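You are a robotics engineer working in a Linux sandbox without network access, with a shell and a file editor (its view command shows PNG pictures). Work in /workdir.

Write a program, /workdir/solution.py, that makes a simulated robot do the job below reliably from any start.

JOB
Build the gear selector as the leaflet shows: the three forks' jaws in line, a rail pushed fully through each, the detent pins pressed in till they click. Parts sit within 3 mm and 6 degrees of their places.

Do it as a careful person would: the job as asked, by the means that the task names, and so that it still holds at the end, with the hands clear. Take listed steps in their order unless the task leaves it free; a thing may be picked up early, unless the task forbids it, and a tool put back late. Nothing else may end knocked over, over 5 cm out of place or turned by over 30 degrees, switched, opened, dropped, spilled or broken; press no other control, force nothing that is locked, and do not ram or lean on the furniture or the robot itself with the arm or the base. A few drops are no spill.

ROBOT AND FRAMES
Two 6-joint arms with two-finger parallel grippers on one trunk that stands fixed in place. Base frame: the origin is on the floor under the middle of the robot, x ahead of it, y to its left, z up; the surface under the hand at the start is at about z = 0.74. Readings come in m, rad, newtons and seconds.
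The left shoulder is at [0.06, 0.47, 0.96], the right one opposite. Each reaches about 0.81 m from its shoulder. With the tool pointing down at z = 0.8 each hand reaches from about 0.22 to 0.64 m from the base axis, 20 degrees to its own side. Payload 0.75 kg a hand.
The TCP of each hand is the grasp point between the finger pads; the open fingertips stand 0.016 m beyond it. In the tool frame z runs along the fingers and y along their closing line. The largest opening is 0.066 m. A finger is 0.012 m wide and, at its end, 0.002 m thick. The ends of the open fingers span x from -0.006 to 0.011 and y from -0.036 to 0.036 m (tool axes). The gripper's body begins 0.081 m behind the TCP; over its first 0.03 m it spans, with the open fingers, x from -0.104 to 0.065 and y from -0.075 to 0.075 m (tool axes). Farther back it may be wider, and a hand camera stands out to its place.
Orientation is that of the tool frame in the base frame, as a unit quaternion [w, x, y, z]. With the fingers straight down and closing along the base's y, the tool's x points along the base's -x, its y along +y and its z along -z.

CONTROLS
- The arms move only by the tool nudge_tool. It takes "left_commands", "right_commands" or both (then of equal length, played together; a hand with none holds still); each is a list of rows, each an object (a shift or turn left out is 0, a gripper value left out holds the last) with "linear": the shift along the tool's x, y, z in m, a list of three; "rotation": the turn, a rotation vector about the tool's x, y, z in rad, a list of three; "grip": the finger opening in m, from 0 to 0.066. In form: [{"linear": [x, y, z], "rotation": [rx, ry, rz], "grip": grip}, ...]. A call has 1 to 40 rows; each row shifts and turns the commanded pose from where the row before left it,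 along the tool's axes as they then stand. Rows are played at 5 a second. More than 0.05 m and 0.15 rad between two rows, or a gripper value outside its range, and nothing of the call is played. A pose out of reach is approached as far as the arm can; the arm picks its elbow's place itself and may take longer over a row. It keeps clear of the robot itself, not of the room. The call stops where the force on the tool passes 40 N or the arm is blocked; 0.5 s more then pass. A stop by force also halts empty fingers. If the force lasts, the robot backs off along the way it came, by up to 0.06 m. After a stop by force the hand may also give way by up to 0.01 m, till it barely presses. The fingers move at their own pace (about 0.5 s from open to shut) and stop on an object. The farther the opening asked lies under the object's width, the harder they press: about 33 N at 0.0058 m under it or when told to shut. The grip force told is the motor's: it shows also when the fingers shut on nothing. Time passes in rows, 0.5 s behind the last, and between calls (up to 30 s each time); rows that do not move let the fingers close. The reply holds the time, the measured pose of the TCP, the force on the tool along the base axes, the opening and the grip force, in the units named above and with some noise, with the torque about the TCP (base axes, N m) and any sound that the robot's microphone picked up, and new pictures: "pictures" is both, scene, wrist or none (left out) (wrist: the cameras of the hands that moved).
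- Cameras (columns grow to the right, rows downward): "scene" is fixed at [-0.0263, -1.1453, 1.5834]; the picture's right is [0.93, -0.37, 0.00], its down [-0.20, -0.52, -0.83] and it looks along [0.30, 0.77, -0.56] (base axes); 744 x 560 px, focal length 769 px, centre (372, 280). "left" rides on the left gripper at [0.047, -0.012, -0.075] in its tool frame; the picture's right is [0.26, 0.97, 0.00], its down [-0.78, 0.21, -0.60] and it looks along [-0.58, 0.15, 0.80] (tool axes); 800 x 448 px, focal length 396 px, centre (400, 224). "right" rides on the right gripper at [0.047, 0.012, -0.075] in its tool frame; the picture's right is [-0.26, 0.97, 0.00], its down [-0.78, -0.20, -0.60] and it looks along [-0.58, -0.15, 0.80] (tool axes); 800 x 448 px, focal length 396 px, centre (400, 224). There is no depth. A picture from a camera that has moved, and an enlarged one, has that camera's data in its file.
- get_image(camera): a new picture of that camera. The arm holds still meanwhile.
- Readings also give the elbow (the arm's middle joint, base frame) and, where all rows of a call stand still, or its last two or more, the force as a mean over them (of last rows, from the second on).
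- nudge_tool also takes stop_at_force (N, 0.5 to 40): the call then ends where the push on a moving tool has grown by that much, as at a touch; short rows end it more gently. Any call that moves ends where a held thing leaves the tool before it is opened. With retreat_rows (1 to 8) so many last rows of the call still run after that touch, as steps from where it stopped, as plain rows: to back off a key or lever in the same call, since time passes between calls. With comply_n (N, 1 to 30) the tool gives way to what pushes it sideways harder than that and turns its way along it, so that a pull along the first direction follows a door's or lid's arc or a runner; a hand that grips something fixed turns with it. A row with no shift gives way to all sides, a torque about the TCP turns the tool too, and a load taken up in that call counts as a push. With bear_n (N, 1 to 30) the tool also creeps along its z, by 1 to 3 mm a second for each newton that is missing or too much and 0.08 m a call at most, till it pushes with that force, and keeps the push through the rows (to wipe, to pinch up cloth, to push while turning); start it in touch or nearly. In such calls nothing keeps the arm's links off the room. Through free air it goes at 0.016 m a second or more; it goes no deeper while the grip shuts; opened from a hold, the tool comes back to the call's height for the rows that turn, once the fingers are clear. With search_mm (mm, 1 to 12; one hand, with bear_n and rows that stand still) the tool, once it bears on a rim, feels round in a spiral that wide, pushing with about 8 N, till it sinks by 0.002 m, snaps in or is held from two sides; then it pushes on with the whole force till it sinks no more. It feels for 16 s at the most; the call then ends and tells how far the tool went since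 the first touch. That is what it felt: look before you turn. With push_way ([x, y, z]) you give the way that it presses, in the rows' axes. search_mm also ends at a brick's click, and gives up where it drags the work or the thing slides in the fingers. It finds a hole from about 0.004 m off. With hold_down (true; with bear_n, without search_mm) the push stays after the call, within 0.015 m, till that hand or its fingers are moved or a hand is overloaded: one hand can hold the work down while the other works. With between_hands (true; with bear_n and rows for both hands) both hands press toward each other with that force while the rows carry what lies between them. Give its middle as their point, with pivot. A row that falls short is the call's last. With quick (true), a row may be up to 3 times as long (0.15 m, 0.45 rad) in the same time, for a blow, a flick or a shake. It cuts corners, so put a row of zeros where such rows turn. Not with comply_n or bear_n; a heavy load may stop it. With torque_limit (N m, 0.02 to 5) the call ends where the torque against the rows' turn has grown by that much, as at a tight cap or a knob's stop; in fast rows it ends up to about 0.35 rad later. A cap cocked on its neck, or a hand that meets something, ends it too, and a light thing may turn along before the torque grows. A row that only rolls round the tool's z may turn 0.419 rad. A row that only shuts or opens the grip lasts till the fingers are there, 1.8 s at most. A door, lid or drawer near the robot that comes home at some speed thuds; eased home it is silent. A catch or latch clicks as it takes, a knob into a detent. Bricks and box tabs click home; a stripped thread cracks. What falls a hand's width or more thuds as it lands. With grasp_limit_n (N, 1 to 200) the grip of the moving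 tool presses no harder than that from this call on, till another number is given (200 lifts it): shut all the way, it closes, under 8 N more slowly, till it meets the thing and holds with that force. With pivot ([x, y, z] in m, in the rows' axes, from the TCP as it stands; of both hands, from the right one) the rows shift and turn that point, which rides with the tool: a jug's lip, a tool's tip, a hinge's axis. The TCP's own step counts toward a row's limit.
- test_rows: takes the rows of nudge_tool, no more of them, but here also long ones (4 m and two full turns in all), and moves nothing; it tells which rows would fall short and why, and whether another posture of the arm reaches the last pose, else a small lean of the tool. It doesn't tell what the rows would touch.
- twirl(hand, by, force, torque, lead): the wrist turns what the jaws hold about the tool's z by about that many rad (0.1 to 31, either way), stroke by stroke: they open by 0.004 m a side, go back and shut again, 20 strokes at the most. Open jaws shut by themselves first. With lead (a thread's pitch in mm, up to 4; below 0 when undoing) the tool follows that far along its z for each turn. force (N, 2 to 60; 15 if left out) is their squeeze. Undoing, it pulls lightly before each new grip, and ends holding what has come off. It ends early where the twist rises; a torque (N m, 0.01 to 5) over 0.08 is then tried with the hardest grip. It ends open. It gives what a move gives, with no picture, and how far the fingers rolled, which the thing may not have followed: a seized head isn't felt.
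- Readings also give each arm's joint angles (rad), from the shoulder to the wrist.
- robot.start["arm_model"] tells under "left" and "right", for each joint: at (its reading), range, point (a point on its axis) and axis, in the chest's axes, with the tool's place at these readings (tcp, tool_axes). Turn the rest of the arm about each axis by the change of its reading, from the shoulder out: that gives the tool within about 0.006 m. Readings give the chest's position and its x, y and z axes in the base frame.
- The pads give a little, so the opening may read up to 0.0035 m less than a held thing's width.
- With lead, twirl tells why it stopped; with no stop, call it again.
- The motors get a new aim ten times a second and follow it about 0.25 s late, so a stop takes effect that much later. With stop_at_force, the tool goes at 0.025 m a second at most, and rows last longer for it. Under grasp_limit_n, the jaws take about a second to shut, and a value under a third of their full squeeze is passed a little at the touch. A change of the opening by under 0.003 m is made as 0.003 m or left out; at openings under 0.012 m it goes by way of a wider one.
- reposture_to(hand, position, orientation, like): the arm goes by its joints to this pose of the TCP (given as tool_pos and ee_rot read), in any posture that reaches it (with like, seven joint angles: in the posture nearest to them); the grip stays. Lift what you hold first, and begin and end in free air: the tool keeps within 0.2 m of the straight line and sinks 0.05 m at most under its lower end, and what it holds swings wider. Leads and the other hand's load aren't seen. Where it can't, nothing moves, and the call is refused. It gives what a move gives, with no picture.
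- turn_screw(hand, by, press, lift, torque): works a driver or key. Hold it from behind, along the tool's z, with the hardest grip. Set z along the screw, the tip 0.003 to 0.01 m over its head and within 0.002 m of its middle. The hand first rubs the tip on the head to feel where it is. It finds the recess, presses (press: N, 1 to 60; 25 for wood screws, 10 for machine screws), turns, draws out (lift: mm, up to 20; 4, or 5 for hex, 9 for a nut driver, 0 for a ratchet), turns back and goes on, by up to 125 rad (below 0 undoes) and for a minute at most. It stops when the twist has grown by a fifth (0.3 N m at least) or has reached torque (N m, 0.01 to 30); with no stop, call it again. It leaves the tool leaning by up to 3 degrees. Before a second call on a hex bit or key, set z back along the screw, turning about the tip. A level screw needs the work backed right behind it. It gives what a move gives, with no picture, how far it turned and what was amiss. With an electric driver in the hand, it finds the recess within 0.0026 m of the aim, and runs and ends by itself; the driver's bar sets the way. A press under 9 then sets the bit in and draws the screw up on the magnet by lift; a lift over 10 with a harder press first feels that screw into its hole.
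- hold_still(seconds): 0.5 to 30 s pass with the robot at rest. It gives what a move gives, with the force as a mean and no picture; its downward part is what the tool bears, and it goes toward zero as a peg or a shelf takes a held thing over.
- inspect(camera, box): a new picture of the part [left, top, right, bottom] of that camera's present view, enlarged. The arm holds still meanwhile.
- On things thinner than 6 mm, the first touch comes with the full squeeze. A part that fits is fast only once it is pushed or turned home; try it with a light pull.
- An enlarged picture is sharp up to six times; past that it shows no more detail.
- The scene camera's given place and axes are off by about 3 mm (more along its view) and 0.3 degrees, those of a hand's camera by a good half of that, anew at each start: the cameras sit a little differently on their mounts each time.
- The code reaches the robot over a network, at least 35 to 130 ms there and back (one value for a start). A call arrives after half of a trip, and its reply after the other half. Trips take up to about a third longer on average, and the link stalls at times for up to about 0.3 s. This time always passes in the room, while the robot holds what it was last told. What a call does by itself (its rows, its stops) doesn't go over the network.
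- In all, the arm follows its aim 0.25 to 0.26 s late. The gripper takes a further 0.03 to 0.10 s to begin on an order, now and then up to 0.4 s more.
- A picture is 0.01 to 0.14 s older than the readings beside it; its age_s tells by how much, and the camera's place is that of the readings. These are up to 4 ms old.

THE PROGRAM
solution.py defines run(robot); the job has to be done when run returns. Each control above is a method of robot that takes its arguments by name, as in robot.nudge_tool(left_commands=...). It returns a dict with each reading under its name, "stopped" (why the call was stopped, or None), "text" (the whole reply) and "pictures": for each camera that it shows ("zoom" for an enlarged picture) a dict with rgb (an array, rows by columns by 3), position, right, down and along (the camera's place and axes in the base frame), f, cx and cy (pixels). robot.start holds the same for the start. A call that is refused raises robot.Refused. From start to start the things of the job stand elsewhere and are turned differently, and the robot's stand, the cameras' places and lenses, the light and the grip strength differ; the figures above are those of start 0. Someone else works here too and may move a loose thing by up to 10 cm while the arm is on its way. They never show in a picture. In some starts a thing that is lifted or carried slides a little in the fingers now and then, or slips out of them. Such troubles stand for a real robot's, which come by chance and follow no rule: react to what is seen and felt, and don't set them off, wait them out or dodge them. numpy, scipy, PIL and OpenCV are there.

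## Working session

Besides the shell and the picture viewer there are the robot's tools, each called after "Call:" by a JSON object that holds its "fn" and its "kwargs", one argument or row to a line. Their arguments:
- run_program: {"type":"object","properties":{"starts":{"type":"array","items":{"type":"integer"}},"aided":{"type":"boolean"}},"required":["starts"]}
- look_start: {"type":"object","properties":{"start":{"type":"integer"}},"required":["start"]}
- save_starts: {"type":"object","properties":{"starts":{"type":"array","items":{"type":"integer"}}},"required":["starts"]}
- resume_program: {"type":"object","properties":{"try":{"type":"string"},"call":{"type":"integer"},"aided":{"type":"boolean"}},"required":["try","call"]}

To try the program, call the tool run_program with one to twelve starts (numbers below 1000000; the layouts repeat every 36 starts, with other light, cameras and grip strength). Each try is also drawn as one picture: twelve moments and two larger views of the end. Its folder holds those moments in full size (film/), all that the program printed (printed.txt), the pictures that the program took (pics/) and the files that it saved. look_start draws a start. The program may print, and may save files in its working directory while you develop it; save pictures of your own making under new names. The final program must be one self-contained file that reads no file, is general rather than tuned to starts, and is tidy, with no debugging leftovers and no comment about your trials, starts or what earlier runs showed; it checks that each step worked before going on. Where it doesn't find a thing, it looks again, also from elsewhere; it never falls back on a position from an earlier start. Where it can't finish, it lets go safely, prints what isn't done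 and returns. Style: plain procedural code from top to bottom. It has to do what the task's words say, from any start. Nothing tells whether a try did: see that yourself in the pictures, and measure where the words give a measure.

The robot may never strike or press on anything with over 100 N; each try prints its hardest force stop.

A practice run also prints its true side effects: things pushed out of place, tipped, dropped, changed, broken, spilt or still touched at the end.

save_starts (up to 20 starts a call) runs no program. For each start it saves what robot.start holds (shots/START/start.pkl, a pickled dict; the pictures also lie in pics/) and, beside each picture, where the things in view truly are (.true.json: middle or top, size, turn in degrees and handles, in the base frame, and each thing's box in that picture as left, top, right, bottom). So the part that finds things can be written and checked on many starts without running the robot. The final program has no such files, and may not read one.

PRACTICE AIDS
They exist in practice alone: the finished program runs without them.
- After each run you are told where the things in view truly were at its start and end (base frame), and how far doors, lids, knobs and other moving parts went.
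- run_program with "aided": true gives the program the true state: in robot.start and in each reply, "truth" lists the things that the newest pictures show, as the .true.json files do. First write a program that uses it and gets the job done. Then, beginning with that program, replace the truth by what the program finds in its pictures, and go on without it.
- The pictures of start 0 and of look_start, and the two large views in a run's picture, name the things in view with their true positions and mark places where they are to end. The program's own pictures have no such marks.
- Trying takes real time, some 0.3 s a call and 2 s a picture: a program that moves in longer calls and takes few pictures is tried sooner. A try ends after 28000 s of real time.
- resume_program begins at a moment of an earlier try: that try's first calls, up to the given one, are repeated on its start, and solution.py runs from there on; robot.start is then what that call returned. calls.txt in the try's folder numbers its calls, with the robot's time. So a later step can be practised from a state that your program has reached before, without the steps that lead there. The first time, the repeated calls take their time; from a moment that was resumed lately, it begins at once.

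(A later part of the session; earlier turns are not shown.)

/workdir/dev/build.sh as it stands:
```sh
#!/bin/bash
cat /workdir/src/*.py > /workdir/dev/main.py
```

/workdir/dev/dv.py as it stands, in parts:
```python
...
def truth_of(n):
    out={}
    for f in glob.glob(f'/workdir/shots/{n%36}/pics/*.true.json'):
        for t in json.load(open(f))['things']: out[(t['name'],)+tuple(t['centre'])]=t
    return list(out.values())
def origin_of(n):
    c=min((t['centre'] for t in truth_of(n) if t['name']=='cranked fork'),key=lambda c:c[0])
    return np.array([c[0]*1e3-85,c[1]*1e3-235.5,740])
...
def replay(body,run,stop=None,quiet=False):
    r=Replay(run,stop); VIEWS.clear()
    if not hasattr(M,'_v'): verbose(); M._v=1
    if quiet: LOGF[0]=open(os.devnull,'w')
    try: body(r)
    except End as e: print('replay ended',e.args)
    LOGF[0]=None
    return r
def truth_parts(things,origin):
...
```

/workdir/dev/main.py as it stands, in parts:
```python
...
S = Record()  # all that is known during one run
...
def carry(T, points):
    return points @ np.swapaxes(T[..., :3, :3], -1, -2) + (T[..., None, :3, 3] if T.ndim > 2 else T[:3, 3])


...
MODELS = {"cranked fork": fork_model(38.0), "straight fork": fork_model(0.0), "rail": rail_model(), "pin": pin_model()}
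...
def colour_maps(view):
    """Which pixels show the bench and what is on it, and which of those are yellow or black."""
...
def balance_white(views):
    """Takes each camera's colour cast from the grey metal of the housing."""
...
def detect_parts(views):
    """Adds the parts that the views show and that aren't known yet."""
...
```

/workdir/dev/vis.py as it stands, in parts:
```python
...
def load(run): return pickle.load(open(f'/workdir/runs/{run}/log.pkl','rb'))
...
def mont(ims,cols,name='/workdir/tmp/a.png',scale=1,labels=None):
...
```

```bash
cd /workdir; cat src/40_motion.py; cat src/50_paths.py
```

```text
# ------------------------------------------------------------------------------------------------ motion
# The joints lag behind their aims by a sag and by friction, which depends on the way they last moved. Each
# aim is set ahead by that lag, and the lag is learned from where the joints come to rest.

LAG_BY_TORQUE = np.array([0, 3.25, 1.2, 10, 5, 10]) * 1e-3
LAG_MIDDLE = np.array([0, 1.0, 2.0, 0, 0, 0]) * 1e-3
FRICTION = np.array([2.6, 7.5, 5.0, 3.5, 4.0, 4.0]) * 1e-3
FRICTION_BY_TORQUE = np.array([0, 1.65, 0.3, 0, 0, 0]) * 1e-3
FULLY_OPEN = 66.0


def note(reply):
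    """Takes in the readings of a reply."""
    for hand, arm in S.arm.items():
        arm.reading = np.array(reply[hand + "_joint angles"])[JOINT_INDEX] * JOINT_SIGN[hand]
        arm.opening = 1000 * reply[hand + "_opening"]
        arm.force = np.array(reply[hand + "_ft_force"])
    return reply


def gravity_torques(hand, q):
    frames = links(hand, q)
    lumps = ((frames[2][:3, 3], 0.80, 2), (frames[3][:3, 3], 0.78, 3), (frames[4][:3, 3], 0.38, 6))
    twists, torques = joint_twists(frames), np.zeros(6)
    for point, mass, joints in lumps:
        weight = -9.81e-3 * mass * Z
        torques[:joints] += (np.r_[weight, np.cross(point, weight)] @ twists)[:joints]
    return torques


def lag(hand, reading, way):
    """Reading less aim for joints that have last moved this way (1 or -1)."""
    torques = gravity_torques(hand, reading)
    learned = np.where(way > 0, *S.arm[hand].learned)
    return LAG_MIDDLE + LAG_BY_TORQUE * torques - way * (FRICTION + FRICTION_BY_TORQUE * abs(torques)) + learned


def reposture(hand, reading):
    """Goes by the joints to a posture as it reads; this also makes the commanded pose known."""
    arm = S.arm[hand]
    T = links(hand, reading)[-1]
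    x, y, z, w = Rotation.from_matrix(T[:3, :3]).as_quat()
    like = np.insert(reading * JOINT_SIGN[hand], 2, 0.0)
    before = arm.reading
    note(S.robot.reposture_to(hand=hand, position=list(T[:3, 3] / 1000), orientation=[w, x, y, z], like=list(like)))
    arm.command, arm.aim, arm.way, arm.synced = T, reading, np.where(reading > before, 1, -1), True


def rows_to(hand, aim):
    """The rows that take the commanded pose on to a posture. The robot keeps four decimals of each."""
    arm = S.arm[hand]
    step = to_twist(inv(arm.command) @ links(hand, aim)[-1])
    if (norm(step[:3]) > 48 or norm(step[3:]) > 0.14) and abs(aim - arm.aim).max() > 0.01:
        return rows_to(hand, (arm.aim + aim) / 2) + rows_to(hand, aim)
    step = np.r_[step[:3].round(1), step[3:].round(4)]
    arm.command, arm.aim = arm.command @ from_twist(step), aim
    return [{"linear": list(step[:3] / 1000), "rotation": list(step[3:])}]


def follow(hand, path, grip=None, free=True, **options):
    """Moves through true postures, one a row. The lag is learned only from a move that ends in free air."""
    arm = S.arm[hand]
    readings = np.array(path) - S.errors[JOINT_ERRORS[hand]]
    rows, at, moved = [], arm.reading, np.zeros(6, bool)
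    for reading in readings:
        moving = abs(reading - at) > 8e-4
        way = np.where(moving, np.sign(reading - at), arm.way)
        ahead = lag(hand, reading, way)
        if not rows and way[1] != arm.way[1]:
            rows += rows_to(hand, np.where(way != arm.way, at - ahead, arm.aim))
        rows += rows_to(hand, np.where(moving, reading - ahead, arm.aim))
        at, arm.way, moved = np.where(moving, reading, at), way, moved | moving
    if grip is not None:
        rows[0]["grip"] = grip / 1000
    rows.append({})
    for k in range(0, len(rows), 40):
        reply = note(S.robot.nudge_tool(**{hand + "_commands": rows[k:k + 40]}, **options))
        if reply["stopped"]:
            arm.synced = False
            return reply
    if free:
        surprise = np.clip(arm.reading - at, -0.02, 0.02) * moved
        arm.learned += 0.5 * surprise * np.array([arm.way > 0, arm.way < 0])
    return reply


def joint_steps(hand, nodes, speed=28.0):
    """Postures along straight joint moves through nodes, so many mm a row, easing in and out."""
    fine = np.concatenate([np.linspace(a, b, 20, endpoint=False) for a, b in zip(nodes, nodes[1:])] + [nodes[-1:]])
    places = links(hand, fine)[-1][:, :3, 3]
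    effort = np.maximum(norm(np.diff(places, axis=0), axis=1), 260 * norm(np.diff(fine, axis=0), axis=1))
    covered = np.r_[0, np.cumsum(effort + 1e-9)]
    count = int(covered[-1] / speed) + 3
    pace = np.minimum(1, np.minimum(np.arange(count) + 1, count - np.arange(count)) / 3)
    spots = np.cumsum(pace) / pace.sum() * covered[-1]
    return np.array([np.interp(spots, covered, column) for column in fine.T]).T


def straight_steps(hand, start, end, step=8.0):
    """Postures along the straight line between two world poses of the tool."""
    twist = to_twist(inv(start) @ end)
    count = int(max(norm(twist[:3]), 200 * norm(twist[3:])) / step) + 1
    return posture_for(hand, np.array([start @ from_twist(twist * (k + 1) / count) for k in range(count)]))


def creep(hand, start, end, step=3.0, **options):
    """Goes straight from one pose to another in single steps, each put right by how the last came out."""
    for q in straight_steps(hand, start, end, step):
        reply = follow(hand, [q], **options)
        if reply["stopped"]:
            break
    return reply


def set_grip(hand, opening):
    note(S.robot.nudge_tool(**{hand + "_commands": [{"grip": opening / 1000}, {}]}))
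    return S.arm[hand].opening


def picture_from(camera):
    return localise(make_view(camera, S.robot.get_image(camera=camera)["pictures"][camera]))


def zoom_from(camera, corners):
    return localise(make_view(camera, S.robot.inspect(camera=camera, box=[int(c) for c in corners])["pictures"]["zoom"]))


# ------------------------------------------------------------------------------------------------- paths

ROOM = np.concatenate([box(-500, 1500, -1500, 1500, 600, BENCH_HEIGHT), box(-500, 175, -700, 700, 600, 835),
                       box(900, 1100, -1500, 1500, 600, 2000)])
LEAFLET_GUESS = box(560, 900, -550, 550, BENCH_HEIGHT, BENCH_HEIGHT + 280)


def balls(boxes, margin):
    """Balls (x, y, z, radius) that fill boxes and reach a margin beyond them."""
    out = []
    for b in boxes:
        least = b[4].min()
        ranges = [np.linspace(least - half, half - least, int(np.ceil(half / least - 0.2))) for half in b[4]]
        out += [np.r_[b[3] + np.array(spot) @ b[:3], 1.15 * least + margin] for spot in product(*ranges)]
    return np.array(out)


HAND_BALLS = balls(HAND_BOXES, 5)
FOREARM_BALLS = balls(LINK_BOXES[2], 12)


def finger_balls(opening):
    """Points on the fingers' skin, each with the margin that it is to keep."""
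    out = []
    for z in (16, 12, 8, 3, -3, -10, -18, -27, -36, -46, -58, -70):
        x0, x1, inner, outer = finger_section(z)
        out += [(x, side * (opening / 2 + y), z, 1.0 + (16 - z) / 25)
                for x in np.linspace(x0, x1, 3 if z > -15 else 5) for y in (inner, outer) for side in (-1, 1)]
    return np.array(out)


def obstacles(hand, *ignored):
    """The boxes that a hand has to keep out of."""
    other = arm_boxes(OTHER[hand])
    other[:, 4] += 20
    own_base = carry_boxes(S.base @ pose(SHOULDER[hand]), LINK_BOXES[0])
    parts = [carry_boxes(part.T, MODELS[part.kind].boxes) for part in S.parts
             if not any(part is p for p in ignored + (S.arm[hand].held,))]
    leaflet = carry_boxes(S.base, LEAFLET_GUESS) if S.leaflet is None else carry_boxes(S.leaflet, LEAFLET.boxes)
    return np.concatenate([FIXTURES.boxes, carry_boxes(S.base, ROOM), leaflet, other, own_base] + parts)


def room_for(frames, spheres, boxes, most=30.0):
    """How far balls given in each of these frames keep from the boxes; counted up to the most only."""
    points = carry(frames, spheres[:, :3])
    reach = spheres[:, 3].max() + most
    low, high = points.min(1) - reach, points.max(1) + reach
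    extent = (abs(boxes[:, :3]) * boxes[:, 4, :, None]).sum(1)
    near = ((boxes[:, 3] + extent > low[:, None]) & (boxes[:, 3] - extent < high[:, None])).all(2)
    return np.array([min(most, (box_distance(p, boxes[n]) - spheres[:, 3]).min()) if n.any() else most
                     for p, n in zip(points, near)])


def clearance(hand, Q, opening, boxes, load=None):
    """The least spare room of the arm, and of the balls of its load, over some postures; below 0 is unsafe."""
    Q = np.atleast_2d(Q)
    if not in_range(hand, Q).all():
        return -100.0
    _, upper, fore, _, tool = (S.base @ T for T in links(hand, Q))
    front = HAND_BALLS[HAND_BALLS[:, 2] > -130]
    checks = [(tool, HAND_BALLS, boxes), (tool, finger_balls(opening), boxes), (fore, FOREARM_BALLS, boxes)]
    if load is not None:
        checks += [(tool, load, boxes), (inv(upper) @ tool, load, LINK_BOXES[1]), (inv(fore) @ tool, load, LINK_BOXES[2])]
    least = 30.0
    for frames, spheres, others in checks:
        least = min(least, room_for(frames, spheres, others).min())
        if least < 0:
            return least
    for link, own in ((upper, LINK_BOXES[1]), (fore, LINK_BOXES[2])):
        if room_for(inv(link) @ tool, front, own).min() < 0:
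            return -1.0
    return least


def load_balls(kind, grasp):
    """The balls, in the tool frame, of a part that the tool holds at this pose in the part's frame."""
    return balls(carry_boxes(inv(grasp), MODELS[kind].boxes), 0)


def find_route(hand, goal, opening):
    """Postures from the present one to the goal between which straight joint moves are free."""
    start, held = posture(hand), S.arm[hand].held
    boxes, load = obstacles(hand), None if held is None else load_balls(held.kind, held.grasp)
    ends = [clearance(hand, q, opening, boxes, load) for q in (start, goal)]
    nodes, random = [start, goal], np.random.default_rng(0)
    for q, rise in product((start, goal, (start + goal) / 2), (50, 110, 190)):
        nodes += [posture_for(hand, shift(z=rise) @ tool_pose(hand, q)), q - np.array([0, rise / 450, 0, 0, 0, 0])]
    nodes.append(READY * (JOINT_SIGN[hand][0], 1, 1, 1, 1, 1))
    verdicts = {}

    def free(i, j):
        if (i, j) not in verdicts:
            Q = joint_steps(hand, [nodes[i], nodes[j]], 14.0)
            places = tool_pose(hand, Q)[:, :3, 3]
            wanted = np.full(len(Q), 18.0)
            for q, room in zip((start, goal), ends):
                wanted = np.minimum(wanted, room - 2 + 0.2 * norm(places - tool_pose(hand, q)[:3, 3], axis=1))
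            order = np.argsort(abs(np.arange(len(Q)) - len(Q) / 2))
            verdicts[i, j] = all(clearance(hand, Q[k], opening, boxes, load) >= wanted[k] for k in order)
        return verdicts[i, j]

    for _ in range(4):
        nodes = nodes[:2] + [q for q in nodes[2:] if clearance(hand, q, opening, boxes, load) > 12]
        verdicts.clear()
        queue, reached = [(0.0, 0.0, [0])], set()
        while queue:
            _, cost, route = heapq.heappop(queue)
            if route[-1] in reached or (len(route) > 1 and not free(route[-2], route[-1])):
                continue
            if route[-1] == 1:
                return [nodes[k] for k in route]
            reached.add(route[-1])
            for k in set(range(len(nodes))) - reached:
                further = cost + joint_distance(nodes[route[-1]], nodes[k]) + 0.1
                heapq.heappush(queue, (further + joint_distance(nodes[k], goal), further, route + [k]))
        nodes += [start + random.random() * (goal - start) + random.normal((0, -0.3, 0, 0, 0, 0), 0.35) for _ in range(20)]
    raise Trouble(f"no free way for the {hand} arm")


READY = np.array([0.2, -0.4, 1.9, 0, 1.3, 0])


def joint_distance(a, b):
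    return norm((a - b) * (1.5, 1.5, 1.2, 0.6, 0.6, 0.4), axis=-1)


def travel(hand, goal, grip=None):
    """Goes to a true posture through free air."""
    arm = S.arm[hand]
    if not arm.synced:
        reposture(hand, arm.reading)
    route = find_route(hand, goal, max(arm.opening, grip or 0))
    reply = follow(hand, joint_steps(hand, route), grip)
    if reply["stopped"]:
        raise Trouble(f"the {hand} arm was stopped on its way: {reply['stopped']}")
    if abs(posture(hand) - goal).max() > 0.06:
        reposture(hand, goal - S.errors[JOINT_ERRORS[hand]])
    return reply


def park(hand):
    goal = S.arm[hand].parked + S.errors[JOINT_ERRORS[hand]]
    if joint_distance(posture(hand), goal) > 0.3:
        travel(hand, goal)


def find_viewpoint(hand, target, wish, distance, leeway=35 * DEG):
    """A posture in which the hand's camera sees the target, from as near the wished direction as can be."""
    slants, bearings, rolls = np.array(list(product((0, leeway / 2, leeway), np.arange(8) * 45 * DEG, np.arange(18) * 20 * DEG))).T
    rays = along_z(target, -np.asarray(wish, float), Y) @ turn(2, bearings) @ turn(0, slants) @ turn(2, rolls)
    cameras = rays @ shift(z=-distance) @ turn(0, -12 * DEG)
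    Q = posture_for(hand, cameras @ inv(S.mount[hand]))
    costs = 5 * slants + joint_distance(Q, READY * (0, 1, 1, 1, 1, 1) + Q * (1, 0, 0, 0, 0, 0)) + 0.3 * joint_distance(Q, posture(hand))
    boxes = obstacles(hand)
    screens = np.concatenate([arm_boxes(OTHER[hand]), FIXTURES.screens, part_screens()])
    screens = screens[[box_distance(target, b[None]) > 12 for b in screens]]
    for k in np.argsort(costs):
        if (in_range(hand, Q[k]) and not hidden(target[None], cameras[k, :3, 3], screens)[0]
                and clearance(hand, Q[k], FULLY_OPEN, boxes) > 20):
            return Q[k]
    return None


def look_at(hand, target, wish, distance, leeway=35 * DEG):
    """The empty hand's view of a target, or None if it can get none."""
    goal = find_viewpoint(hand, np.asarray(target, float), wish, distance, leeway)
    if goal is None:
        return None
    travel(hand, goal, FULLY_OPEN)
    return picture_from(hand)
```

```bash
cd /workdir; cat src/60_find.py; cat src/90_run.py; cat dev/dv.py; cat dev/x4.py; cat solution.py
```

```text
# ------------------------------------------------------------------------------------- finding the parts

WANTED = {"cranked fork": 2, "straight fork": 1, "rail": 3, "pin": 3}
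BENCH_AREA = np.array([(205, -660), (860, 660)])
GOOD_FIT = 0.3


def on_bench(points):
    flat = carry(inv(S.base), points)[..., :2]
    return ((flat > BENCH_AREA[0]) & (flat < BENCH_AREA[1])).all(-1)


def rays_down_to(view, pixels, height):
    """Where the rays through pixels come down to a height; far away for those that never do."""
    rays = pixel_rays(view, pixels)
    return view.T[:3, 3] + rays * ((height - view.T[2, 3]) / np.minimum(rays[..., 2], -0.05))[..., None]


def colour_maps(view):
    """Which pixels show the bench and what is on it, and which of those are yellow or black."""
    if view.maps is None:
        grid = np.stack(np.meshgrid(*(np.arange(3, size, 6) for size in view.size)), -1)
        ground = rays_down_to(view, grid, 0).reshape(-1, 3)
        eye = view.T[:3, 3]

        def spread(cells):
            cells = cv2.dilate(cells.reshape(grid.shape[:2]).astype(np.uint8), np.ones((2, 2)))
            return cv2.resize(cells, tuple(view.size), interpolation=cv2.INTER_NEAREST) > 0

        free = ~spread(hidden(ground, eye, view.arms))
        plate = spread(hidden(ground + Z, eye, FIXTURES.boxes[:1]))
        rgb = cv2.GaussianBlur(view.rgb, (0, 0), 1.0) / S.white.get(view.camera, np.ones(3)) + 3
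        red, green, blue = rgb.transpose(2, 0, 1)
        bench = free & ~plate & spread(on_bench(ground))
        level = np.median(rgb[bench].mean(1)) if bench.any() else 100
        yellow = (np.minimum(red, green) - blue > 0.16 * (red + blue)) & (red > 0.97 * green) & (red > 0.45 * level)
        black = (rgb.mean(2) < 0.6 * level) & (green < 1.15 * red + 3)
        view.maps = Record(free=free, yellow=yellow & free, black=black & free, plate=plate)
    return view.maps


def balance_white(views):
    """Takes each camera's colour cast from the grey metal of the housing."""
    spots = np.array([(x, y, z) for x in range(-50, 51, 5) for y, z in ((-95, 54.8), (88, 60.1), (-80, FLOOR), (0, FLOOR), (45, FLOOR))])
    colours = {}
    for view in views:
        pixels, depths = project(view, spots)
        seen = in_picture(view, pixels, depths) & ~hidden(spots, view.T[:3, 3], view.arms)
        colours.setdefault(view.camera, []).extend(view.rgb[tuple(pixels[seen, ::-1].astype(int).T)] + 1.0)
    S.white = {camera: 3 * np.median(found / np.sum(found, 1, keepdims=True), 0) for camera, found in colours.items() if len(found) > 20}


def find_spots(views, colour, size):
    """Places in space at which the views agree on a patch of this colour and about this size, best first."""
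    lines = []
    for view in views:
        maps = colour_maps(view)
        mask = getattr(maps, colour) & ~(maps.plate & (colour == "black"))
        _, _, stats, middles = cv2.connectedComponentsWithStats(cv2.morphologyEx(mask.astype(np.uint8), cv2.MORPH_OPEN, np.ones((2, 2))))
        for area, middle in zip(stats[1:, 4], middles[1:] + 0.5):
            line = rays_down_to(view, middle, np.arange(4.0, 140.0, 2.0))
            share = area / (size * view.f / project(view, line)[1]) ** 2
            line = line[on_bench(line) & (share > 0.15) & (share < 3.5) & (box_distance(line, FIXTURES.boxes) > 2)]
            if len(line):
                lines.append(line)
    if not lines:
        return []
    points = np.concatenate(lines)
    votes = np.zeros(len(points))
    for view in views:
        maps = colour_maps(view)
        pixels, depths = project(view, points)
        seen = in_picture(view, pixels, depths)
        at = tuple(pixels[seen, ::-1].astype(int).T)
        inside = cv2.distanceTransform(getattr(maps, colour).astype(np.uint8), cv2.DIST_L2, 3)[at] * depths[seen] / view.f
        votes[seen] += maps.free[at] * np.where(inside > 0, 0.5 + np.minimum(inside / size * 1.2, 0.5), -0.5)
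    votes -= 0.002 * points[:, 2]
    ends = np.cumsum([len(line) for line in lines])
    best = [end - len(line) + votes[end - len(line):end].argmax() for line, end in zip(lines, ends)]
    spots = []
    for k in sorted(best, key=lambda k: -votes[k]):
        if votes[k] > 0.5 and all(norm(points[k] - spot) > 10 for spot in spots):
            spots.append(points[k])
    return spots


def guesses_for_forks(first, second):
    for kind, crank in (("cranked fork", 38), ("straight fork", 0)):
        for a, b in ((first, second), (second, first))[:1 + bool(crank)]:
            upright = along_z((a + b) / 2, b - a, np.cross(b - a, Z)) @ turn(1, -90 * DEG)
            for roll in np.arange(0, 360, 10) * DEG:
                yield kind, upright @ turn(0, roll) @ shift(-crank, 0, -101)


def guesses_for_pin(spot):
    ways = [(np.cos(a), np.sin(a), rise) for a in np.arange(0, 360, 15) * DEG for rise in (0, -0.3)] + [Z, -Z]
    return [("pin", along_z(spot, way, np.cross(Z, way) + 1e-6 * Y) @ shift(z=-10)) for way in ways]


def guesses_for_rail(spot):
    for a, height in product(np.arange(0, 360, 2) * DEG, sorted({6, 20, round(spot[2])})):
        way = np.array([np.cos(a), np.sin(a), (height - spot[2]) / 210])
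        yield "rail", along_z(spot, way, np.cross(Z, way)) @ shift(z=-KNOB_LENGTH / 2)


def gap_under(kind, T, but=None):
    """How far a part at T is from touching anything; below 0 if it would be inside something."""
    others = [carry_boxes(part.T, MODELS[part.kind].screens) for part in S.parts if part is not but]
    return box_distance(carry(T, MODELS[kind].edges[::3, 0]), np.concatenate([FIXTURES.boxes, carry_boxes(S.base, ROOM[:1])] + others)).min()


def fit_part(kind, T, views, belief, but=None, reaches=(4, 2.5, 1.5, 1.0, 0.8)):
    screens = np.concatenate([FIXTURES.screens, part_screens(but)])
    if S.leaflet is not None:
        screens = np.concatenate([screens, carry_boxes(S.leaflet, LEAFLET.screens)])
    if MODELS[kind].round:
        belief = belief + np.diag([0, 0, 0, 0, 0, 1e8])
    return fit(MODELS[kind], T, views, belief, screens, reaches)


def best_guess(guesses, spot, views):
    """Fits the few guesses that agree best with the sharpest views of a spot, and gives the best fit."""
    def sharpness(view):
        pixel, depth = project(view, spot)
        seen = in_picture(view, pixel, depth) and colour_maps(view).free[int(pixel[1]), int(pixel[0])]
        return view.f / depth if seen else 0

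    sharp = [view for view in sorted(views, key=sharpness, reverse=True)[:6] if sharpness(view) > 0]
    scored = []
    for kind, T in guesses:
        if carry(T, MODELS[kind].edges[::20, 0])[:, 2].min() > -9:
            shown = [shown_edges(MODELS[kind], T, view) for view in sharp]
            score = sum(agreement(view, s.pixels, s.normals) @ s.weight for view, s in zip(sharp, shown))
            scored.append((score / (20 + sum(s.weight.sum() for s in shown)), kind, T))
    fits = []
    for _, kind, T in sorted(scored, key=lambda entry: -entry[0])[:3]:
        result = fit_part(kind, T, views, believe(5, 5, 5, 10, 10, 10), reaches=(6, 4, 2.5, 1.5, 1.0, 0.8))
        if result.count > 25 and abs(gap_under(kind, result.T)) < 3.5:
            fits.append(Record(kind=kind, T=result.T, quality=result.quality, done=False))
    return max(fits, key=lambda part: part.quality, default=None)


def missing(*kinds):
    return sum(WANTED[kind] - sum(part.kind == kind for part in S.parts) for kind in kinds or WANTED)


def detect_parts(views):
    """Adds the parts that the views show and that aren't known yet."""
    def unexplained(spot):
        return all(box_distance(spot, carry_boxes(part.T, MODELS[part.kind].boxes)) > 4 for part in S.parts)

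    def take(candidates):
        for part, spot in sorted((c for c in candidates if c[0] is not None), key=lambda c: -c[0].quality):
            if part.quality > GOOD_FIT and missing(part.kind) and unexplained(spot):
                S.parts.append(part)

    if missing("cranked fork", "straight fork", "pin"):
        yellow = [spot for spot in find_spots(views, "yellow", 16) if unexplained(spot)][:16]
        if missing("cranked fork", "straight fork"):
            take([(best_guess(guesses_for_forks(a, b), (a + b) / 2, views), a) for k, a in enumerate(yellow)
                  for b in yellow[:k] if abs(norm(a - b) - 67) < 6])
        if missing("pin"):
            take([(best_guess(guesses_for_pin(spot), spot, views), spot) for spot in yellow if unexplained(spot)])
    if missing("rail"):
        black = [spot for spot in find_spots(views, "black", 21) if unexplained(spot) and spot[2] < 80][:6]
        take([(best_guess(guesses_for_rail(spot), spot, views), spot) for spot in black])


def find_leaflet(views):
    """The pose of the standing leaflet, or None."""
    shifts = np.array([(x, y, 0) for x in np.arange(480, 790, 4.0) for y in np.arange(-450, 451, 4.0)]) @ S.base[:3, :3].T
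    best = (0, None)
    for yaw in np.arange(-24, 25, 2) * DEG:
        T, score = S.base @ shift(z=BENCH_HEIGHT) @ turn(2, yaw), 0
        for view, edge in product(views, LEAFLET.edges[::6]):
            points = carry(T, edge[0]) + shifts
            pixels = project(view, points)[0]
            normals = unit(project(view, points + T[:3, :3] @ edge[1])[0] - pixels)[:, ::-1] * (1, -1)
            score = score + agreement(view, pixels, normals)
        if score.max() > best[0]:
            best = (score.max(), pose(shifts[score.argmax()]) @ T)
    return best[1]


def times_seen(points, views):
    """In how many views each point shows sharply enough for a part to be found there."""
    counts = np.zeros(len(points))
    for view in views:
        pixels, depths = project(view, points)
        counts += (in_picture(view, pixels, depths) & (view.f / np.maximum(depths, 1) > 0.75)
                   & ~hidden(points, view.T[:3, 3], np.concatenate([view.arms, FIXTURES.screens, part_screens()])))
    return counts


def scene_tiles():
    """Enlarged scene pictures that together show the bench."""
    view = picture_from("scene")
    corners = project(view, carry(S.base, np.array([(x, y, BENCH_HEIGHT + z) for x in (230, 720) for y in (-500, 500) for z in (0, 110)])))[0]
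    low, high = np.maximum(corners.min(0), 0), np.minimum(corners.max(0), view.size)
    return [zoom_from("scene", [*(low + (high - low) * start), *(low + (high - low) * (np.array(start) + 0.55))])
            for start in product((0, 0.45), repeat=2)]


def look_where_unseen(views, tried):
    """A hand's view of the stretch of bench that the views have shown least; None when there is none left."""
    points = carry(S.base, np.array([(x, y, BENCH_HEIGHT + 10) for x in range(240, 721, 30) for y in range(-540, 541, 30)], float))
    if S.leaflet is not None:
        points = points[box_distance(points, carry_boxes(S.leaflet, LEAFLET.boxes)) > 10]
    lack = np.maximum(3 - times_seen(points, views), 0) ** 2
    while True:
        worth = np.exp(-(norm(points[:, None] - points, axis=2) / 110) ** 2) @ lack
        for target in tried:
            worth *= 1 - np.exp(-(norm(points - target, axis=1) / 70) ** 2)
        if worth.max() < 3:
            return None
        target = points[worth.argmax()]
        tried.append(target)
        hand = nearer_hand(target)
        park(OTHER[hand])
        view = look_at(hand, target, Z + 0.4 * np.array([np.cos(2.4 * len(tried)), np.sin(2.4 * len(tried)), 0]), 340, 45 * DEG)
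        if view is not None:
            return view


def nearer_hand(point):
    return min(HANDS, key=lambda hand: norm(carry(S.base, SHOULDER[hand]) - point))


# --------------------------------------------------------------------------------------------------- job

def begin(robot):
    S.__dict__.clear()
    S.robot, S.base, S.errors, S.parts, S.leaflet, S.mount = robot, None, np.zeros(36), [], None, {}
    S.arm = {hand: Record(learned=np.zeros((2, 6)), held=None) for hand in HANDS}
    note(robot.start)
    for hand in HANDS:
        S.mount[hand] = inv(links(hand, S.arm[hand].reading)[-1]) @ told_pose(robot.start["pictures"][hand])


def choose_parking(hand):
    """The folded posture that hides least of the bench from the scene camera."""
    eye = 1000 * np.array(S.robot.start["pictures"]["scene"]["position"])
    spots = np.array([(x, y, BENCH_HEIGHT) for x in range(260, 700, 50) for y in range(-400, 401, 50)], float)
    outward = np.sign(SHOULDER[hand][1])

    def hides(q):
        frames = links(hand, q)
        boxes = [carry_boxes(T, b) for T, b in zip(frames[1:3] + frames[4:], LINK_BOXES[1:] + (HAND_BOXES,))]
        return hidden(spots, eye, np.concatenate(boxes)).mean() + 0.02 * abs(q[0] - outward * 0.5)

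    return min((np.array([outward * waist, -1.0, 2.35, 0, 1.2, 0]) for waist in (0.1, 0.5, 0.9, 1.3)), key=hides)


def get_bearings():
    """Folds the arms away, finds the housing, and calibrates both arms on it."""
    for hand in HANDS:
        S.arm[hand].parked = choose_parking(hand)
        reposture(hand, S.arm[hand].parked)
    views = [find_housing(S.robot.get_image(camera="scene")["pictures"]["scene"])]
    for hand in HANDS:
        side = np.sign(SHOULDER[hand][1])
        for target, wish, distance in (((0, 30, 30), (-0.5, 0.5, 1), 400), ((0, 0, 30), (-0.9, 0.1, 1), 330), ((0, 40, 30), (0.1, 1, 1), 300),
                                       ((30, 200, 0), (-0.3, 0.1, 1), 330), ((0, 0, 30), (-0.1, 0, 1), 280), ((0, 0, 30), (-0.8, 0.9, 1), 260)):
            views.append(look_at(hand, np.array(target) * (1, side, 1), np.array(wish) * (1, side, 1), distance))
        park(hand)
    return [view for view in views if view is not None]
import sys,pickle,json,glob,time,os
sys.path.insert(0,'/workdir/dev')
import numpy as np, cv2
import main as M
from main import *
from vis import mont
np.set_printoptions(linewidth=200,suppress=True,precision=2)
def start_of(n): return pickle.load(open(f'/workdir/shots/{n%36}/start.pkl','rb'))
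def truth_of(n):
    out={}
    for f in glob.glob(f'/workdir/shots/{n%36}/pics/*.true.json'):
        for t in json.load(open(f))['things']: out[(t['name'],)+tuple(t['centre'])]=t
    return list(out.values())
def origin_of(n):
    c=min((t['centre'] for t in truth_of(n) if t['name']=='cranked fork'),key=lambda c:c[0])
    return np.array([c[0]*1e3-85,c[1]*1e3-235.5,740])
def draw(view,items,sc=1,occl=True):
    im=cv2.resize(view.rgb,None,fx=sc,fy=sc,interpolation=cv2.INTER_CUBIC)
    for model,T in items:
        sh=shown_edges(model,T,view,view.arms if occl else None)
        for p,w in zip(sh.pixels,sh.weight): cv2.circle(im,tuple(int(a) for a in np.round((p*sc-.5)*8)),8,(255,0,0) if w==1 else (0,80,255),-1,cv2.LINE_AA,3)
    return im
def drawboxes(im,view,boxes,col=(255,255,0),sc=1):
    for b in boxes:
        C=np.array([b[3]+(np.array(s)*b[4])@b[:3] for s in product((-1,1),repeat=3)]); u,z=project(view,C)
        for i in range(8):
            for k in(1,2,4):
                if i&k==0 and z[i]>5 and z[i|k]>5: cv2.line(im,tuple(int(a) for a in u[i]*sc),tuple(int(a) for a in u[i|k]*sc),col,1,cv2.LINE_AA)
    return im
class Rec:
    def __init__(s,robot):
        s._r=robot; s.start=robot.start; s.Refused=robot.Refused; s.calls=[]
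    def __getattr__(s,name):
        def f(**k):
            try: r=getattr(s._r,name)(**k)
            except s.Refused as e: s.calls.append((name,k,e.args)); raise
            s.calls.append((name,k,r)); return r
        return f
    def save(s,extra=None):
        def pk(r):
            if not isinstance(r,dict): return r
            return dict(r,pictures={c:dict(p,rgb=cv2.imencode('.png',p['rgb'],[cv2.IMWRITE_PNG_COMPRESSION,1])[1]) for c,p in (r.get('pictures') or {}).items()})
        pickle.dump(dict(start=pk(s.start),calls=[(n,k,pk(r)) for n,k,r in s.calls],extra=extra),open('rec.pkl','wb'))
class End(BaseException): pass
def unpk(r): return dict(r,pictures={c:dict(p,rgb=cv2.imdecode(p['rgb'],1)) for c,p in r['pictures'].items()})
def rundir(run): return sorted(glob.glob(f'/workdir/runs/{run}*'))[-1]
class Replay:
    class Refused(Exception): pass
    def __init__(s,run=None,stop=None,start=None):
        if start is not None: s.start=start; return
        d=pickle.load(open(rundir(run)+'/rec.pkl','rb')); s.start=unpk(d['start']); s.calls=d['calls']; s.i=0; s.stop=stop or len(s.calls); s.extra=d['extra']; s.n=int(rundir(run).split('start')[-1])
    def __getattr__(s,name):
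        def f(**k):
            if s.i>=s.stop or s.calls[s.i][0]!=name: raise End(s.i,name)
            r=s.calls[s.i][2]; s.i+=1
            if not isinstance(r,dict): raise s.Refused(*r)
            return unpk(r)
        return f
def verbose():
    loc=M.localise
    def l(view):
        T0=predict_camera(view)[0]; v=loc(view); d=to_twist(inv(T0)@v.T); VIEWS.append(v)
        LOG('view',len(VIEWS)-1,v.camera,'q %.2f n %d'%(v.quality,v.count),'corr %.1fmm %.2fdeg'%(norm(d[:3]),norm(d[3:])/DEG)); return v
    M.localise=l
VIEWS=[]
LOGF=[None]
def LOG(*a):
    if LOGF[0] is None: print(*a)
    else: print(*a,file=LOGF[0],flush=True)
def wrap(body):
    def run(robot):
        r=Rec(robot); LOGF[0]=open('log.txt','w'); verbose(); VIEWS.clear()
        try: body(r)
        finally: r.save()
    return run
def replay(body,run,stop=None,quiet=False):
    r=Replay(run,stop); VIEWS.clear()
    if not hasattr(M,'_v'): verbose(); M._v=1
    if quiet: LOGF[0]=open(os.devnull,'w')
    try: body(r)
    except End as e: print('replay ended',e.args)
    LOGF[0]=None
    return r
def truth_parts(things,origin):
    out=[]
    for t in things:
        c=np.array(t['centre'])*1e3-origin; yaw=t['yaw']*DEG; d=np.array([np.cos(yaw),np.sin(yaw),0]); n=t['name']
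        if n=='cranked fork': out.append(Record(kind=n,T=pose(c)@turn(2,yaw+np.pi/2)@shift(-30.5,0,-55)))
        elif n=='straight fork':
            T=pose(c)@turn(2,yaw+np.pi/2)@shift(z=-55)
            out.append(Record(kind=n,T=T,tilt=t['tilt']))
        elif n=='shift rail':
            if c[2]<8.4: d[2]=0.0145
            out.append(Record(kind='rail',T=along_z(c,-d,np.cross(Z,d))@shift(z=-112.5)))
        elif n=='detent pin': out.append(Record(kind='pin',T=along_z(c,d,np.cross(Z,d))@shift(z=-14)))
    for p in out: p.done=False
    return out
def zoom_on(camera,view,model,T,pad=12):
    u,z=project(view,carry(T,model.edges[:,0])); m=pad*view.f/np.median(z)
    lo=np.maximum(u.min(0)-m,0); hi=np.minimum(u.max(0)+m,view.size)
    return M.zoom_from(camera,[*lo,*hi])
def ortho(v,T,x0,x1,z0,z1,y=0,sc=6,step=5,gamma=0.8):
    a,b=np.meshgrid(np.arange(x0,x1,1/sc),np.arange(z1,z0,-1/sc)); u,_=project(v,carry(T,np.dstack([a,0*a+y,b])))
    im=cv2.remap(np.uint8(255*(v.rgb/255)**gamma),(u[...,0]-.5).astype('f'),(u[...,1]-.5).astype('f'),cv2.INTER_CUBIC)
    for x in range(x0,x1,step):
        for z in range(z1,z0,-step): cv2.circle(im,((x-x0)*sc,(z1-z)*sc),2 if x%10==0 and z%10==0 else 1,(255,0,0),-1)
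    for x in range(x0,x1,10): cv2.putText(im,str(x),((x-x0)*sc,12),0,.45,(255,255,0))
    for z in range(z1,z0,-10): cv2.putText(im,str(z),(0,(z1-z)*sc),0,.45,(255,255,0))
    return im
from dv import *
def body(robot):
    begin(robot); S.views=get_bearings(); S.views+=scene_tiles(); tried=[]; S.first=len(S.views)
    for i in range(8):
        v=look_where_unseen(S.views,tried)
        if v is None: break
        S.views.append(v)
import sys; sys.path.insert(0,'/workdir/dev')
import dv, x4
run=dv.wrap(x4.body)
```

View /workdir/start0/pics/000_scene.png

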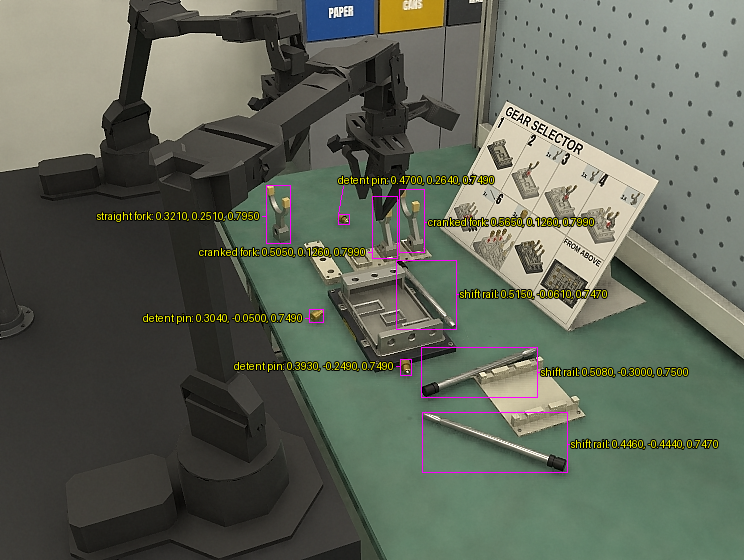

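```bash
cd /workdir; cat > dev/t18.py <<'EOF'
from dv import *
import x4
M.S.white={}
def ev(n):
    r=replay(x4.body,f'014_start{n}',quiet=True)
    S.white={}
    views=S.views
    t0=time.process_time(); balance_white(views); 
    print(n,len(views),S.first,{k:v for k,v in S.white.items()})
    pickle.dump(dict(views=views,first=S.first,base=S.base,errors=S.errors,white=S.white,arm=S.arm,mount=S.mount),open(f'/workdir/tmp/det{n}.pkl','wb'))
for n in (0,8,10,14,21,29): ev(n)
EOF
./dev/build.sh; cd dev; time python t18.py; ls -la ../tmp/det*; ls ../runs
```

```text
0 25 17 {'scene': array([1.07, 1.03, 0.9 ]), 'left': array([1.04, 1.03, 0.93]), 'right': array([1.02, 1.04, 0.94])}
8 25 17 {'scene': array([1.  , 1.03, 0.97]), 'left': array([1.02, 1.02, 0.96]), 'right': array([1.01, 1.02, 0.97])}
10 25 17 {'scene': array([1.08, 1.01, 0.91]), 'left': array([1.02, 1.02, 0.96]), 'right': array([1.  , 1.02, 0.98])}
14 25 17 {'scene': array([1.05, 1.03, 0.92]), 'left': array([1.03, 1.01, 0.96]), 'right': array([1.03, 1.03, 0.94])}
21 25 17 {'scene': array([1.05, 1.01, 0.93]), 'left': array([1.03, 1.02, 0.95]), 'right': array([1.06, 1.02, 0.92])}
29 25 17 {'scene': array([1.03, 1.03, 0.94]), 'left': array([1.04, 1.02, 0.94]), 'right': array([1.02, 1.02, 0.95])}
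-rw-r--r-- 1 agent agent 147531786 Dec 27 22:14 ../tmp/det0.pkl
-rw-r--r-- 1 agent agent 147531755 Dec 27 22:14 ../tmp/det10.pkl
-rw-r--r-- 1 agent agent 147531758 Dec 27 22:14 ../tmp/det14.pkl
-rw-r--r-- 1 agent agent 147531793 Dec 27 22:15 ../tmp/det21.pkl
-rw-r--r-- 1 agent agent 147531783 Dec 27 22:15 ../tmp/det29.pkl
-rw-r--r-- 1 agent agent 147531768 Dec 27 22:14 ../tmp/det8.pkl
002_start1
004_start1
005_start1
006_start1
006_start10
006_start13
006_start14
006_start2
006_start22
006_start4
006_start8
007_start4
007_start6
008_start4
008_start7
009_start4
010_start4
011_start4
012_start4
013_start4
014_start0
014_start10
014_start14
014_start21
014_start29
014_start8
real	1m12.251s
user	2m0.181s
sys	0m0.968s
```

```bash
cd /workdir; cat >> dev/dv.py <<'EOF'
def load_det(n):
    d=pickle.load(open(f'/workdir/tmp/det{n}.pkl','rb'))
    S.base,S.errors,S.white,S.arm,S.mount=d['base'],d['errors'],d['white'],d['arm'],d['mount']; S.parts=[]; S.leaflet=None
    return d['views'],d['first']
def compare(n,parts=None):
    tp=truth_parts(truth_of(n),origin_of(n)); parts=S.parts if parts is None else parts; out=[]
    mid=lambda p: carry(p.T,MODELS[p.kind].middle)
    used=set()
    for t in tp:
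        c=[(norm(mid(p)-mid(t)),k) for k,p in enumerate(parts) if p.kind==t.kind]
        if not c or min(c)[0]>40: out.append('%s MISSING@%s'%(t.kind[:3],mid(t).round())); continue
        d,k=min(c); p=parts[k]; used.add(k)
        ax=2 if MODELS[p.kind].round else 0
        a=np.degrees(np.arccos(np.clip(p.T[:3,ax]@t.T[:3,ax],-1,1)))
        if p.kind=='straight fork': a=min(a,180-a)
        out.append('%s %.1f/%.0f q%.2f'%(t.kind[:3],d,a,p.quality))
    for k,p in enumerate(parts):
        if k not in used: out.append('EXTRA %s@%s q%.2f'%(p.kind[:3],mid(p).round(),p.quality))
    return ' | '.join(out)
EOF
cat > dev/t19.py <<'EOF'
from dv import *
for n in map(int,sys.argv[1:]):
    views,first=load_det(n)
    t0=time.process_time(); detect_parts(views[:first]); print(n,'first %.0fs'%(time.process_time()-t0),compare(n))
    t0=time.process_time(); detect_parts(views); print(n,'all %.0fs'%(time.process_time()-t0),compare(n))
EOF
cd dev; export OMP_NUM_THREADS=1 OPENBLAS_NUM_THREADS=1; (python t19.py 0 8 10 > ../tmp/o1 2>&1 & python t19.py 14 21 29 > ../tmp/o2 2>&1; wait); cat ../tmp/o1 ../tmp/o2
```

```text
0 first 31s cra 1.0/3 q0.35 | str 1.3/0 q0.60 | cra 0.5/0 q0.54 | rai 1.7/0 q0.52 | rai MISSING@[  26. -334.    7.] | rai 1.0/0 q0.53 | pin 0.4/1 q0.59 | pin 5.6/157 q0.53 | pin 7.4/90 q0.35
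0 all 17s cra 1.0/3 q0.35 | str 1.3/0 q0.60 | cra 0.5/0 q0.54 | rai 1.6/0 q0.48 | rai MISSING@[  26. -334.    7.] | rai 1.0/0 q0.53 | pin 0.4/1 q0.59 | pin 5.6/157 q0.53 | pin 7.4/90 q0.35 | EXTRA rai@[96. 50.  7.] q0.52
8 first 28s cra 0.5/0 q0.47 | str 0.4/0 q0.46 | cra 1.1/0 q0.46 | rai MISSING@[  88. -270.   22.] | rai MISSING@[ 130. -270.   22.] | rai 0.6/3 q0.45 | pin 0.8/1 q0.58 | pin 0.6/2 q0.58 | pin 6.0/171 q0.51
8 all 15s cra 0.5/0 q0.47 | str 0.4/0 q0.46 | cra 1.1/0 q0.46 | rai MISSING@[  88. -270.   22.] | rai MISSING@[ 130. -270.   22.] | rai 0.6/3 q0.45 | pin 0.8/1 q0.58 | pin 0.6/2 q0.58 | pin 6.0/171 q0.51
10 first 30s cra 0.8/0 q0.58 | str 0.6/75 q0.59 | cra 0.7/0 q0.55 | rai 0.5/0 q0.48 | rai MISSING@[  46. -238.    7.] | rai 2.5/2 q0.57 | pin MISSING@[-88. 309.   9.] | pin 0.5/1 q0.65 | pin 1.0/1 q0.61 | EXTRA rai@[ -11. -248.   10.] q0.42
10 all 4s cra 0.8/0 q0.58 | str 0.6/75 q0.59 | cra 0.7/0 q0.55 | rai 0.5/0 q0.48 | rai MISSING@[  46. -238.    7.] | rai 2.5/2 q0.57 | pin 0.3/2 q0.59 | pin 0.5/1 q0.65 | pin 1.0/1 q0.61 | EXTRA rai@[ -11. -248.   10.] q0.42
14 first 30s cra 0.7/0 q0.54 | str 0.3/0 q0.50 | cra 0.6/0 q0.55 | rai 0.5/0 q0.66 | rai 0.4/2 q0.49 | rai MISSING@[ 172. -270.   22.] | pin MISSING@[193. 318.   9.] | pin 0.9/2 q0.60 | pin 0.5/2 q0.62 | EXTRA rai@[338. -84.  30.] q0.33
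14 all 8s cra 0.7/0 q0.54 | str 0.3/0 q0.50 | cra 0.6/0 q0.55 | rai 0.5/0 q0.66 | rai 0.4/2 q0.49 | rai MISSING@[ 172. -270.   22.] | pin 7.0/159 q0.38 | pin 0.9/2 q0.60 | pin 0.5/2 q0.62 | EXTRA rai@[338. -84.  30.] q0.33
21 first 29s cra 0.7/0 q0.51 | str 0.6/0 q0.46 | cra 1.0/1 q0.45 | rai MISSING@[  45. -340.   10.] | rai MISSING@[ 130. -270.   22.] | rai MISSING@[ 172. -270.   22.] | pin 0.7/2 q0.48 | pin 0.5/2 q0.63 | pin MISSING@[ -27. -141.    9.] | EXTRA pin@[ 77. 355.  10.] q0.48 | EXTRA rai@[ 356. -168.   35.] q0.33
21 all 16s cra 0.7/0 q0.51 | str 0.6/0 q0.46 | cra 1.0/1 q0.45 | rai MISSING@[  45. -340.   10.] | rai MISSING@[ 130. -270.   22.] | rai MISSING@[ 172. -270.   22.] | pin 0.7/2 q0.48 | pin 0.5/2 q0.63 | pin MISSING@[ -27. -141.    9.] | EXTRA pin@[ 77. 355.  10.] q0.48 | EXTRA rai@[ 356. -168.   35.] q0.33
29 first 30s cra 0.5/0 q0.49 | str 0.4/0 q0.48 | cra 0.7/0 q0.52 | rai MISSING@[  88. -270.   22.] | rai MISSING@[ 130. -270.   22.] | rai MISSING@[ -17. -224.   13.] | pin 0.5/0 q0.59 | pin 1.1/1 q0.64 | pin MISSING@[-81. 272.   9.] | EXTRA pin@[153. 288. 101.] q0.68
29 all 16s cra 0.5/0 q0.49 | str 0.4/0 q0.48 | cra 0.7/0 q0.52 | rai MISSING@[  88. -270.   22.] | rai MISSING@[ 130. -270.   22.] | rai 0.9/4 q0.45 | pin 0.5/0 q0.59 | pin 1.1/1 q0.64 | pin MISSING@[-81. 272.   9.] | EXTRA pin@[153. 288. 101.] q0.68
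```

```bash
cd /workdir; cat dev/vis.py; cat > dev/t20.py <<'EOF'
from dv import *
n=int(sys.argv[1]); views,first=load_det(n)
ims=[]
for k in map(int,sys.argv[2:]):
    v=views[k]; m=colour_maps(v); im=v.rgb.copy(); a=im.copy()
    a[m.black&~m.plate]=(255,0,255); a[m.yellow]=(255,0,0); a[~m.free]//=3
    cv2.putText(im,'%d %s'%(k,v.camera),(5,20),0,.7,(255,255,0),2)
    ims+= [cv2.resize(im,(800,int(800*im.shape[0]/im.shape[1]))),cv2.resize(a,(800,int(800*im.shape[0]/im.shape[1])))]
mont(ims,2)
EOF
cd dev; python t20.py 21 15 16 17
```

```text
import pickle, numpy as np, cv2
from PIL import Image, ImageDraw
def load(run): return pickle.load(open(f'/workdir/runs/{run}/log.pkl','rb'))
def pics(run,tag=None):
    out=[]
    for e in load(run)['log']:
        if tag is None or e['tag']==tag:
            out+=list(e['reply']['pictures'].values())
    return out
def mont(ims,cols,name='/workdir/tmp/a.png',scale=1,labels=None):
    ims=[np.asarray(i) for i in ims]
    ims=[np.dstack([i]*3) if i.ndim==2 else i for i in ims]
    if scale!=1: ims=[cv2.resize(i,None,fx=scale,fy=scale,interpolation=cv2.INTER_AREA if scale<1 else cv2.INTER_CUBIC) for i in ims]
    h=max(i.shape[0] for i in ims); w=max(i.shape[1] for i in ims)
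    M=Image.new('RGB',(w*cols,h*((len(ims)+cols-1)//cols)))
    for k,i in enumerate(ims):
        M.paste(Image.fromarray(i.astype(np.uint8)),(w*(k%cols),h*(k//cols)))
        if labels: ImageDraw.Draw(M).text((w*(k%cols)+3,h*(k//cols)+3),str(labels[k]),fill=(255,40,40),font_size=16)
    M.save(name)
def ortho(v,T,x0,x1,y0,y1,k=5,step=10):
    from edge import project,app
    xs,ys=np.meshgrid(np.arange(x0,x1,1/k),np.arange(y1,y0,-1/k)); u,_=project(v,app(T,np.dstack([xs,ys,0*xs])/1e3))
    im=cv2.remap(v['rgb'],(u[...,0]-.5).astype('f'),(u[...,1]-.5).astype('f'),cv2.INTER_CUBIC)
    for x in range(x0,x1,step):
        for y in range(y1,y0,-step): cv2.circle(im,((x-x0)*k,(y1-y)*k),1,(255,0,0),-1)
    for x in range(x0,x1,2*step): cv2.putText(im,str(x),((x-x0)*k,12),0,.4,(255,255,0))
    for y in range(y1,y0,-2*step): cv2.putText(im,str(y),(0,(y1-y)*k),0,.4,(255,255,0))
    return im
```

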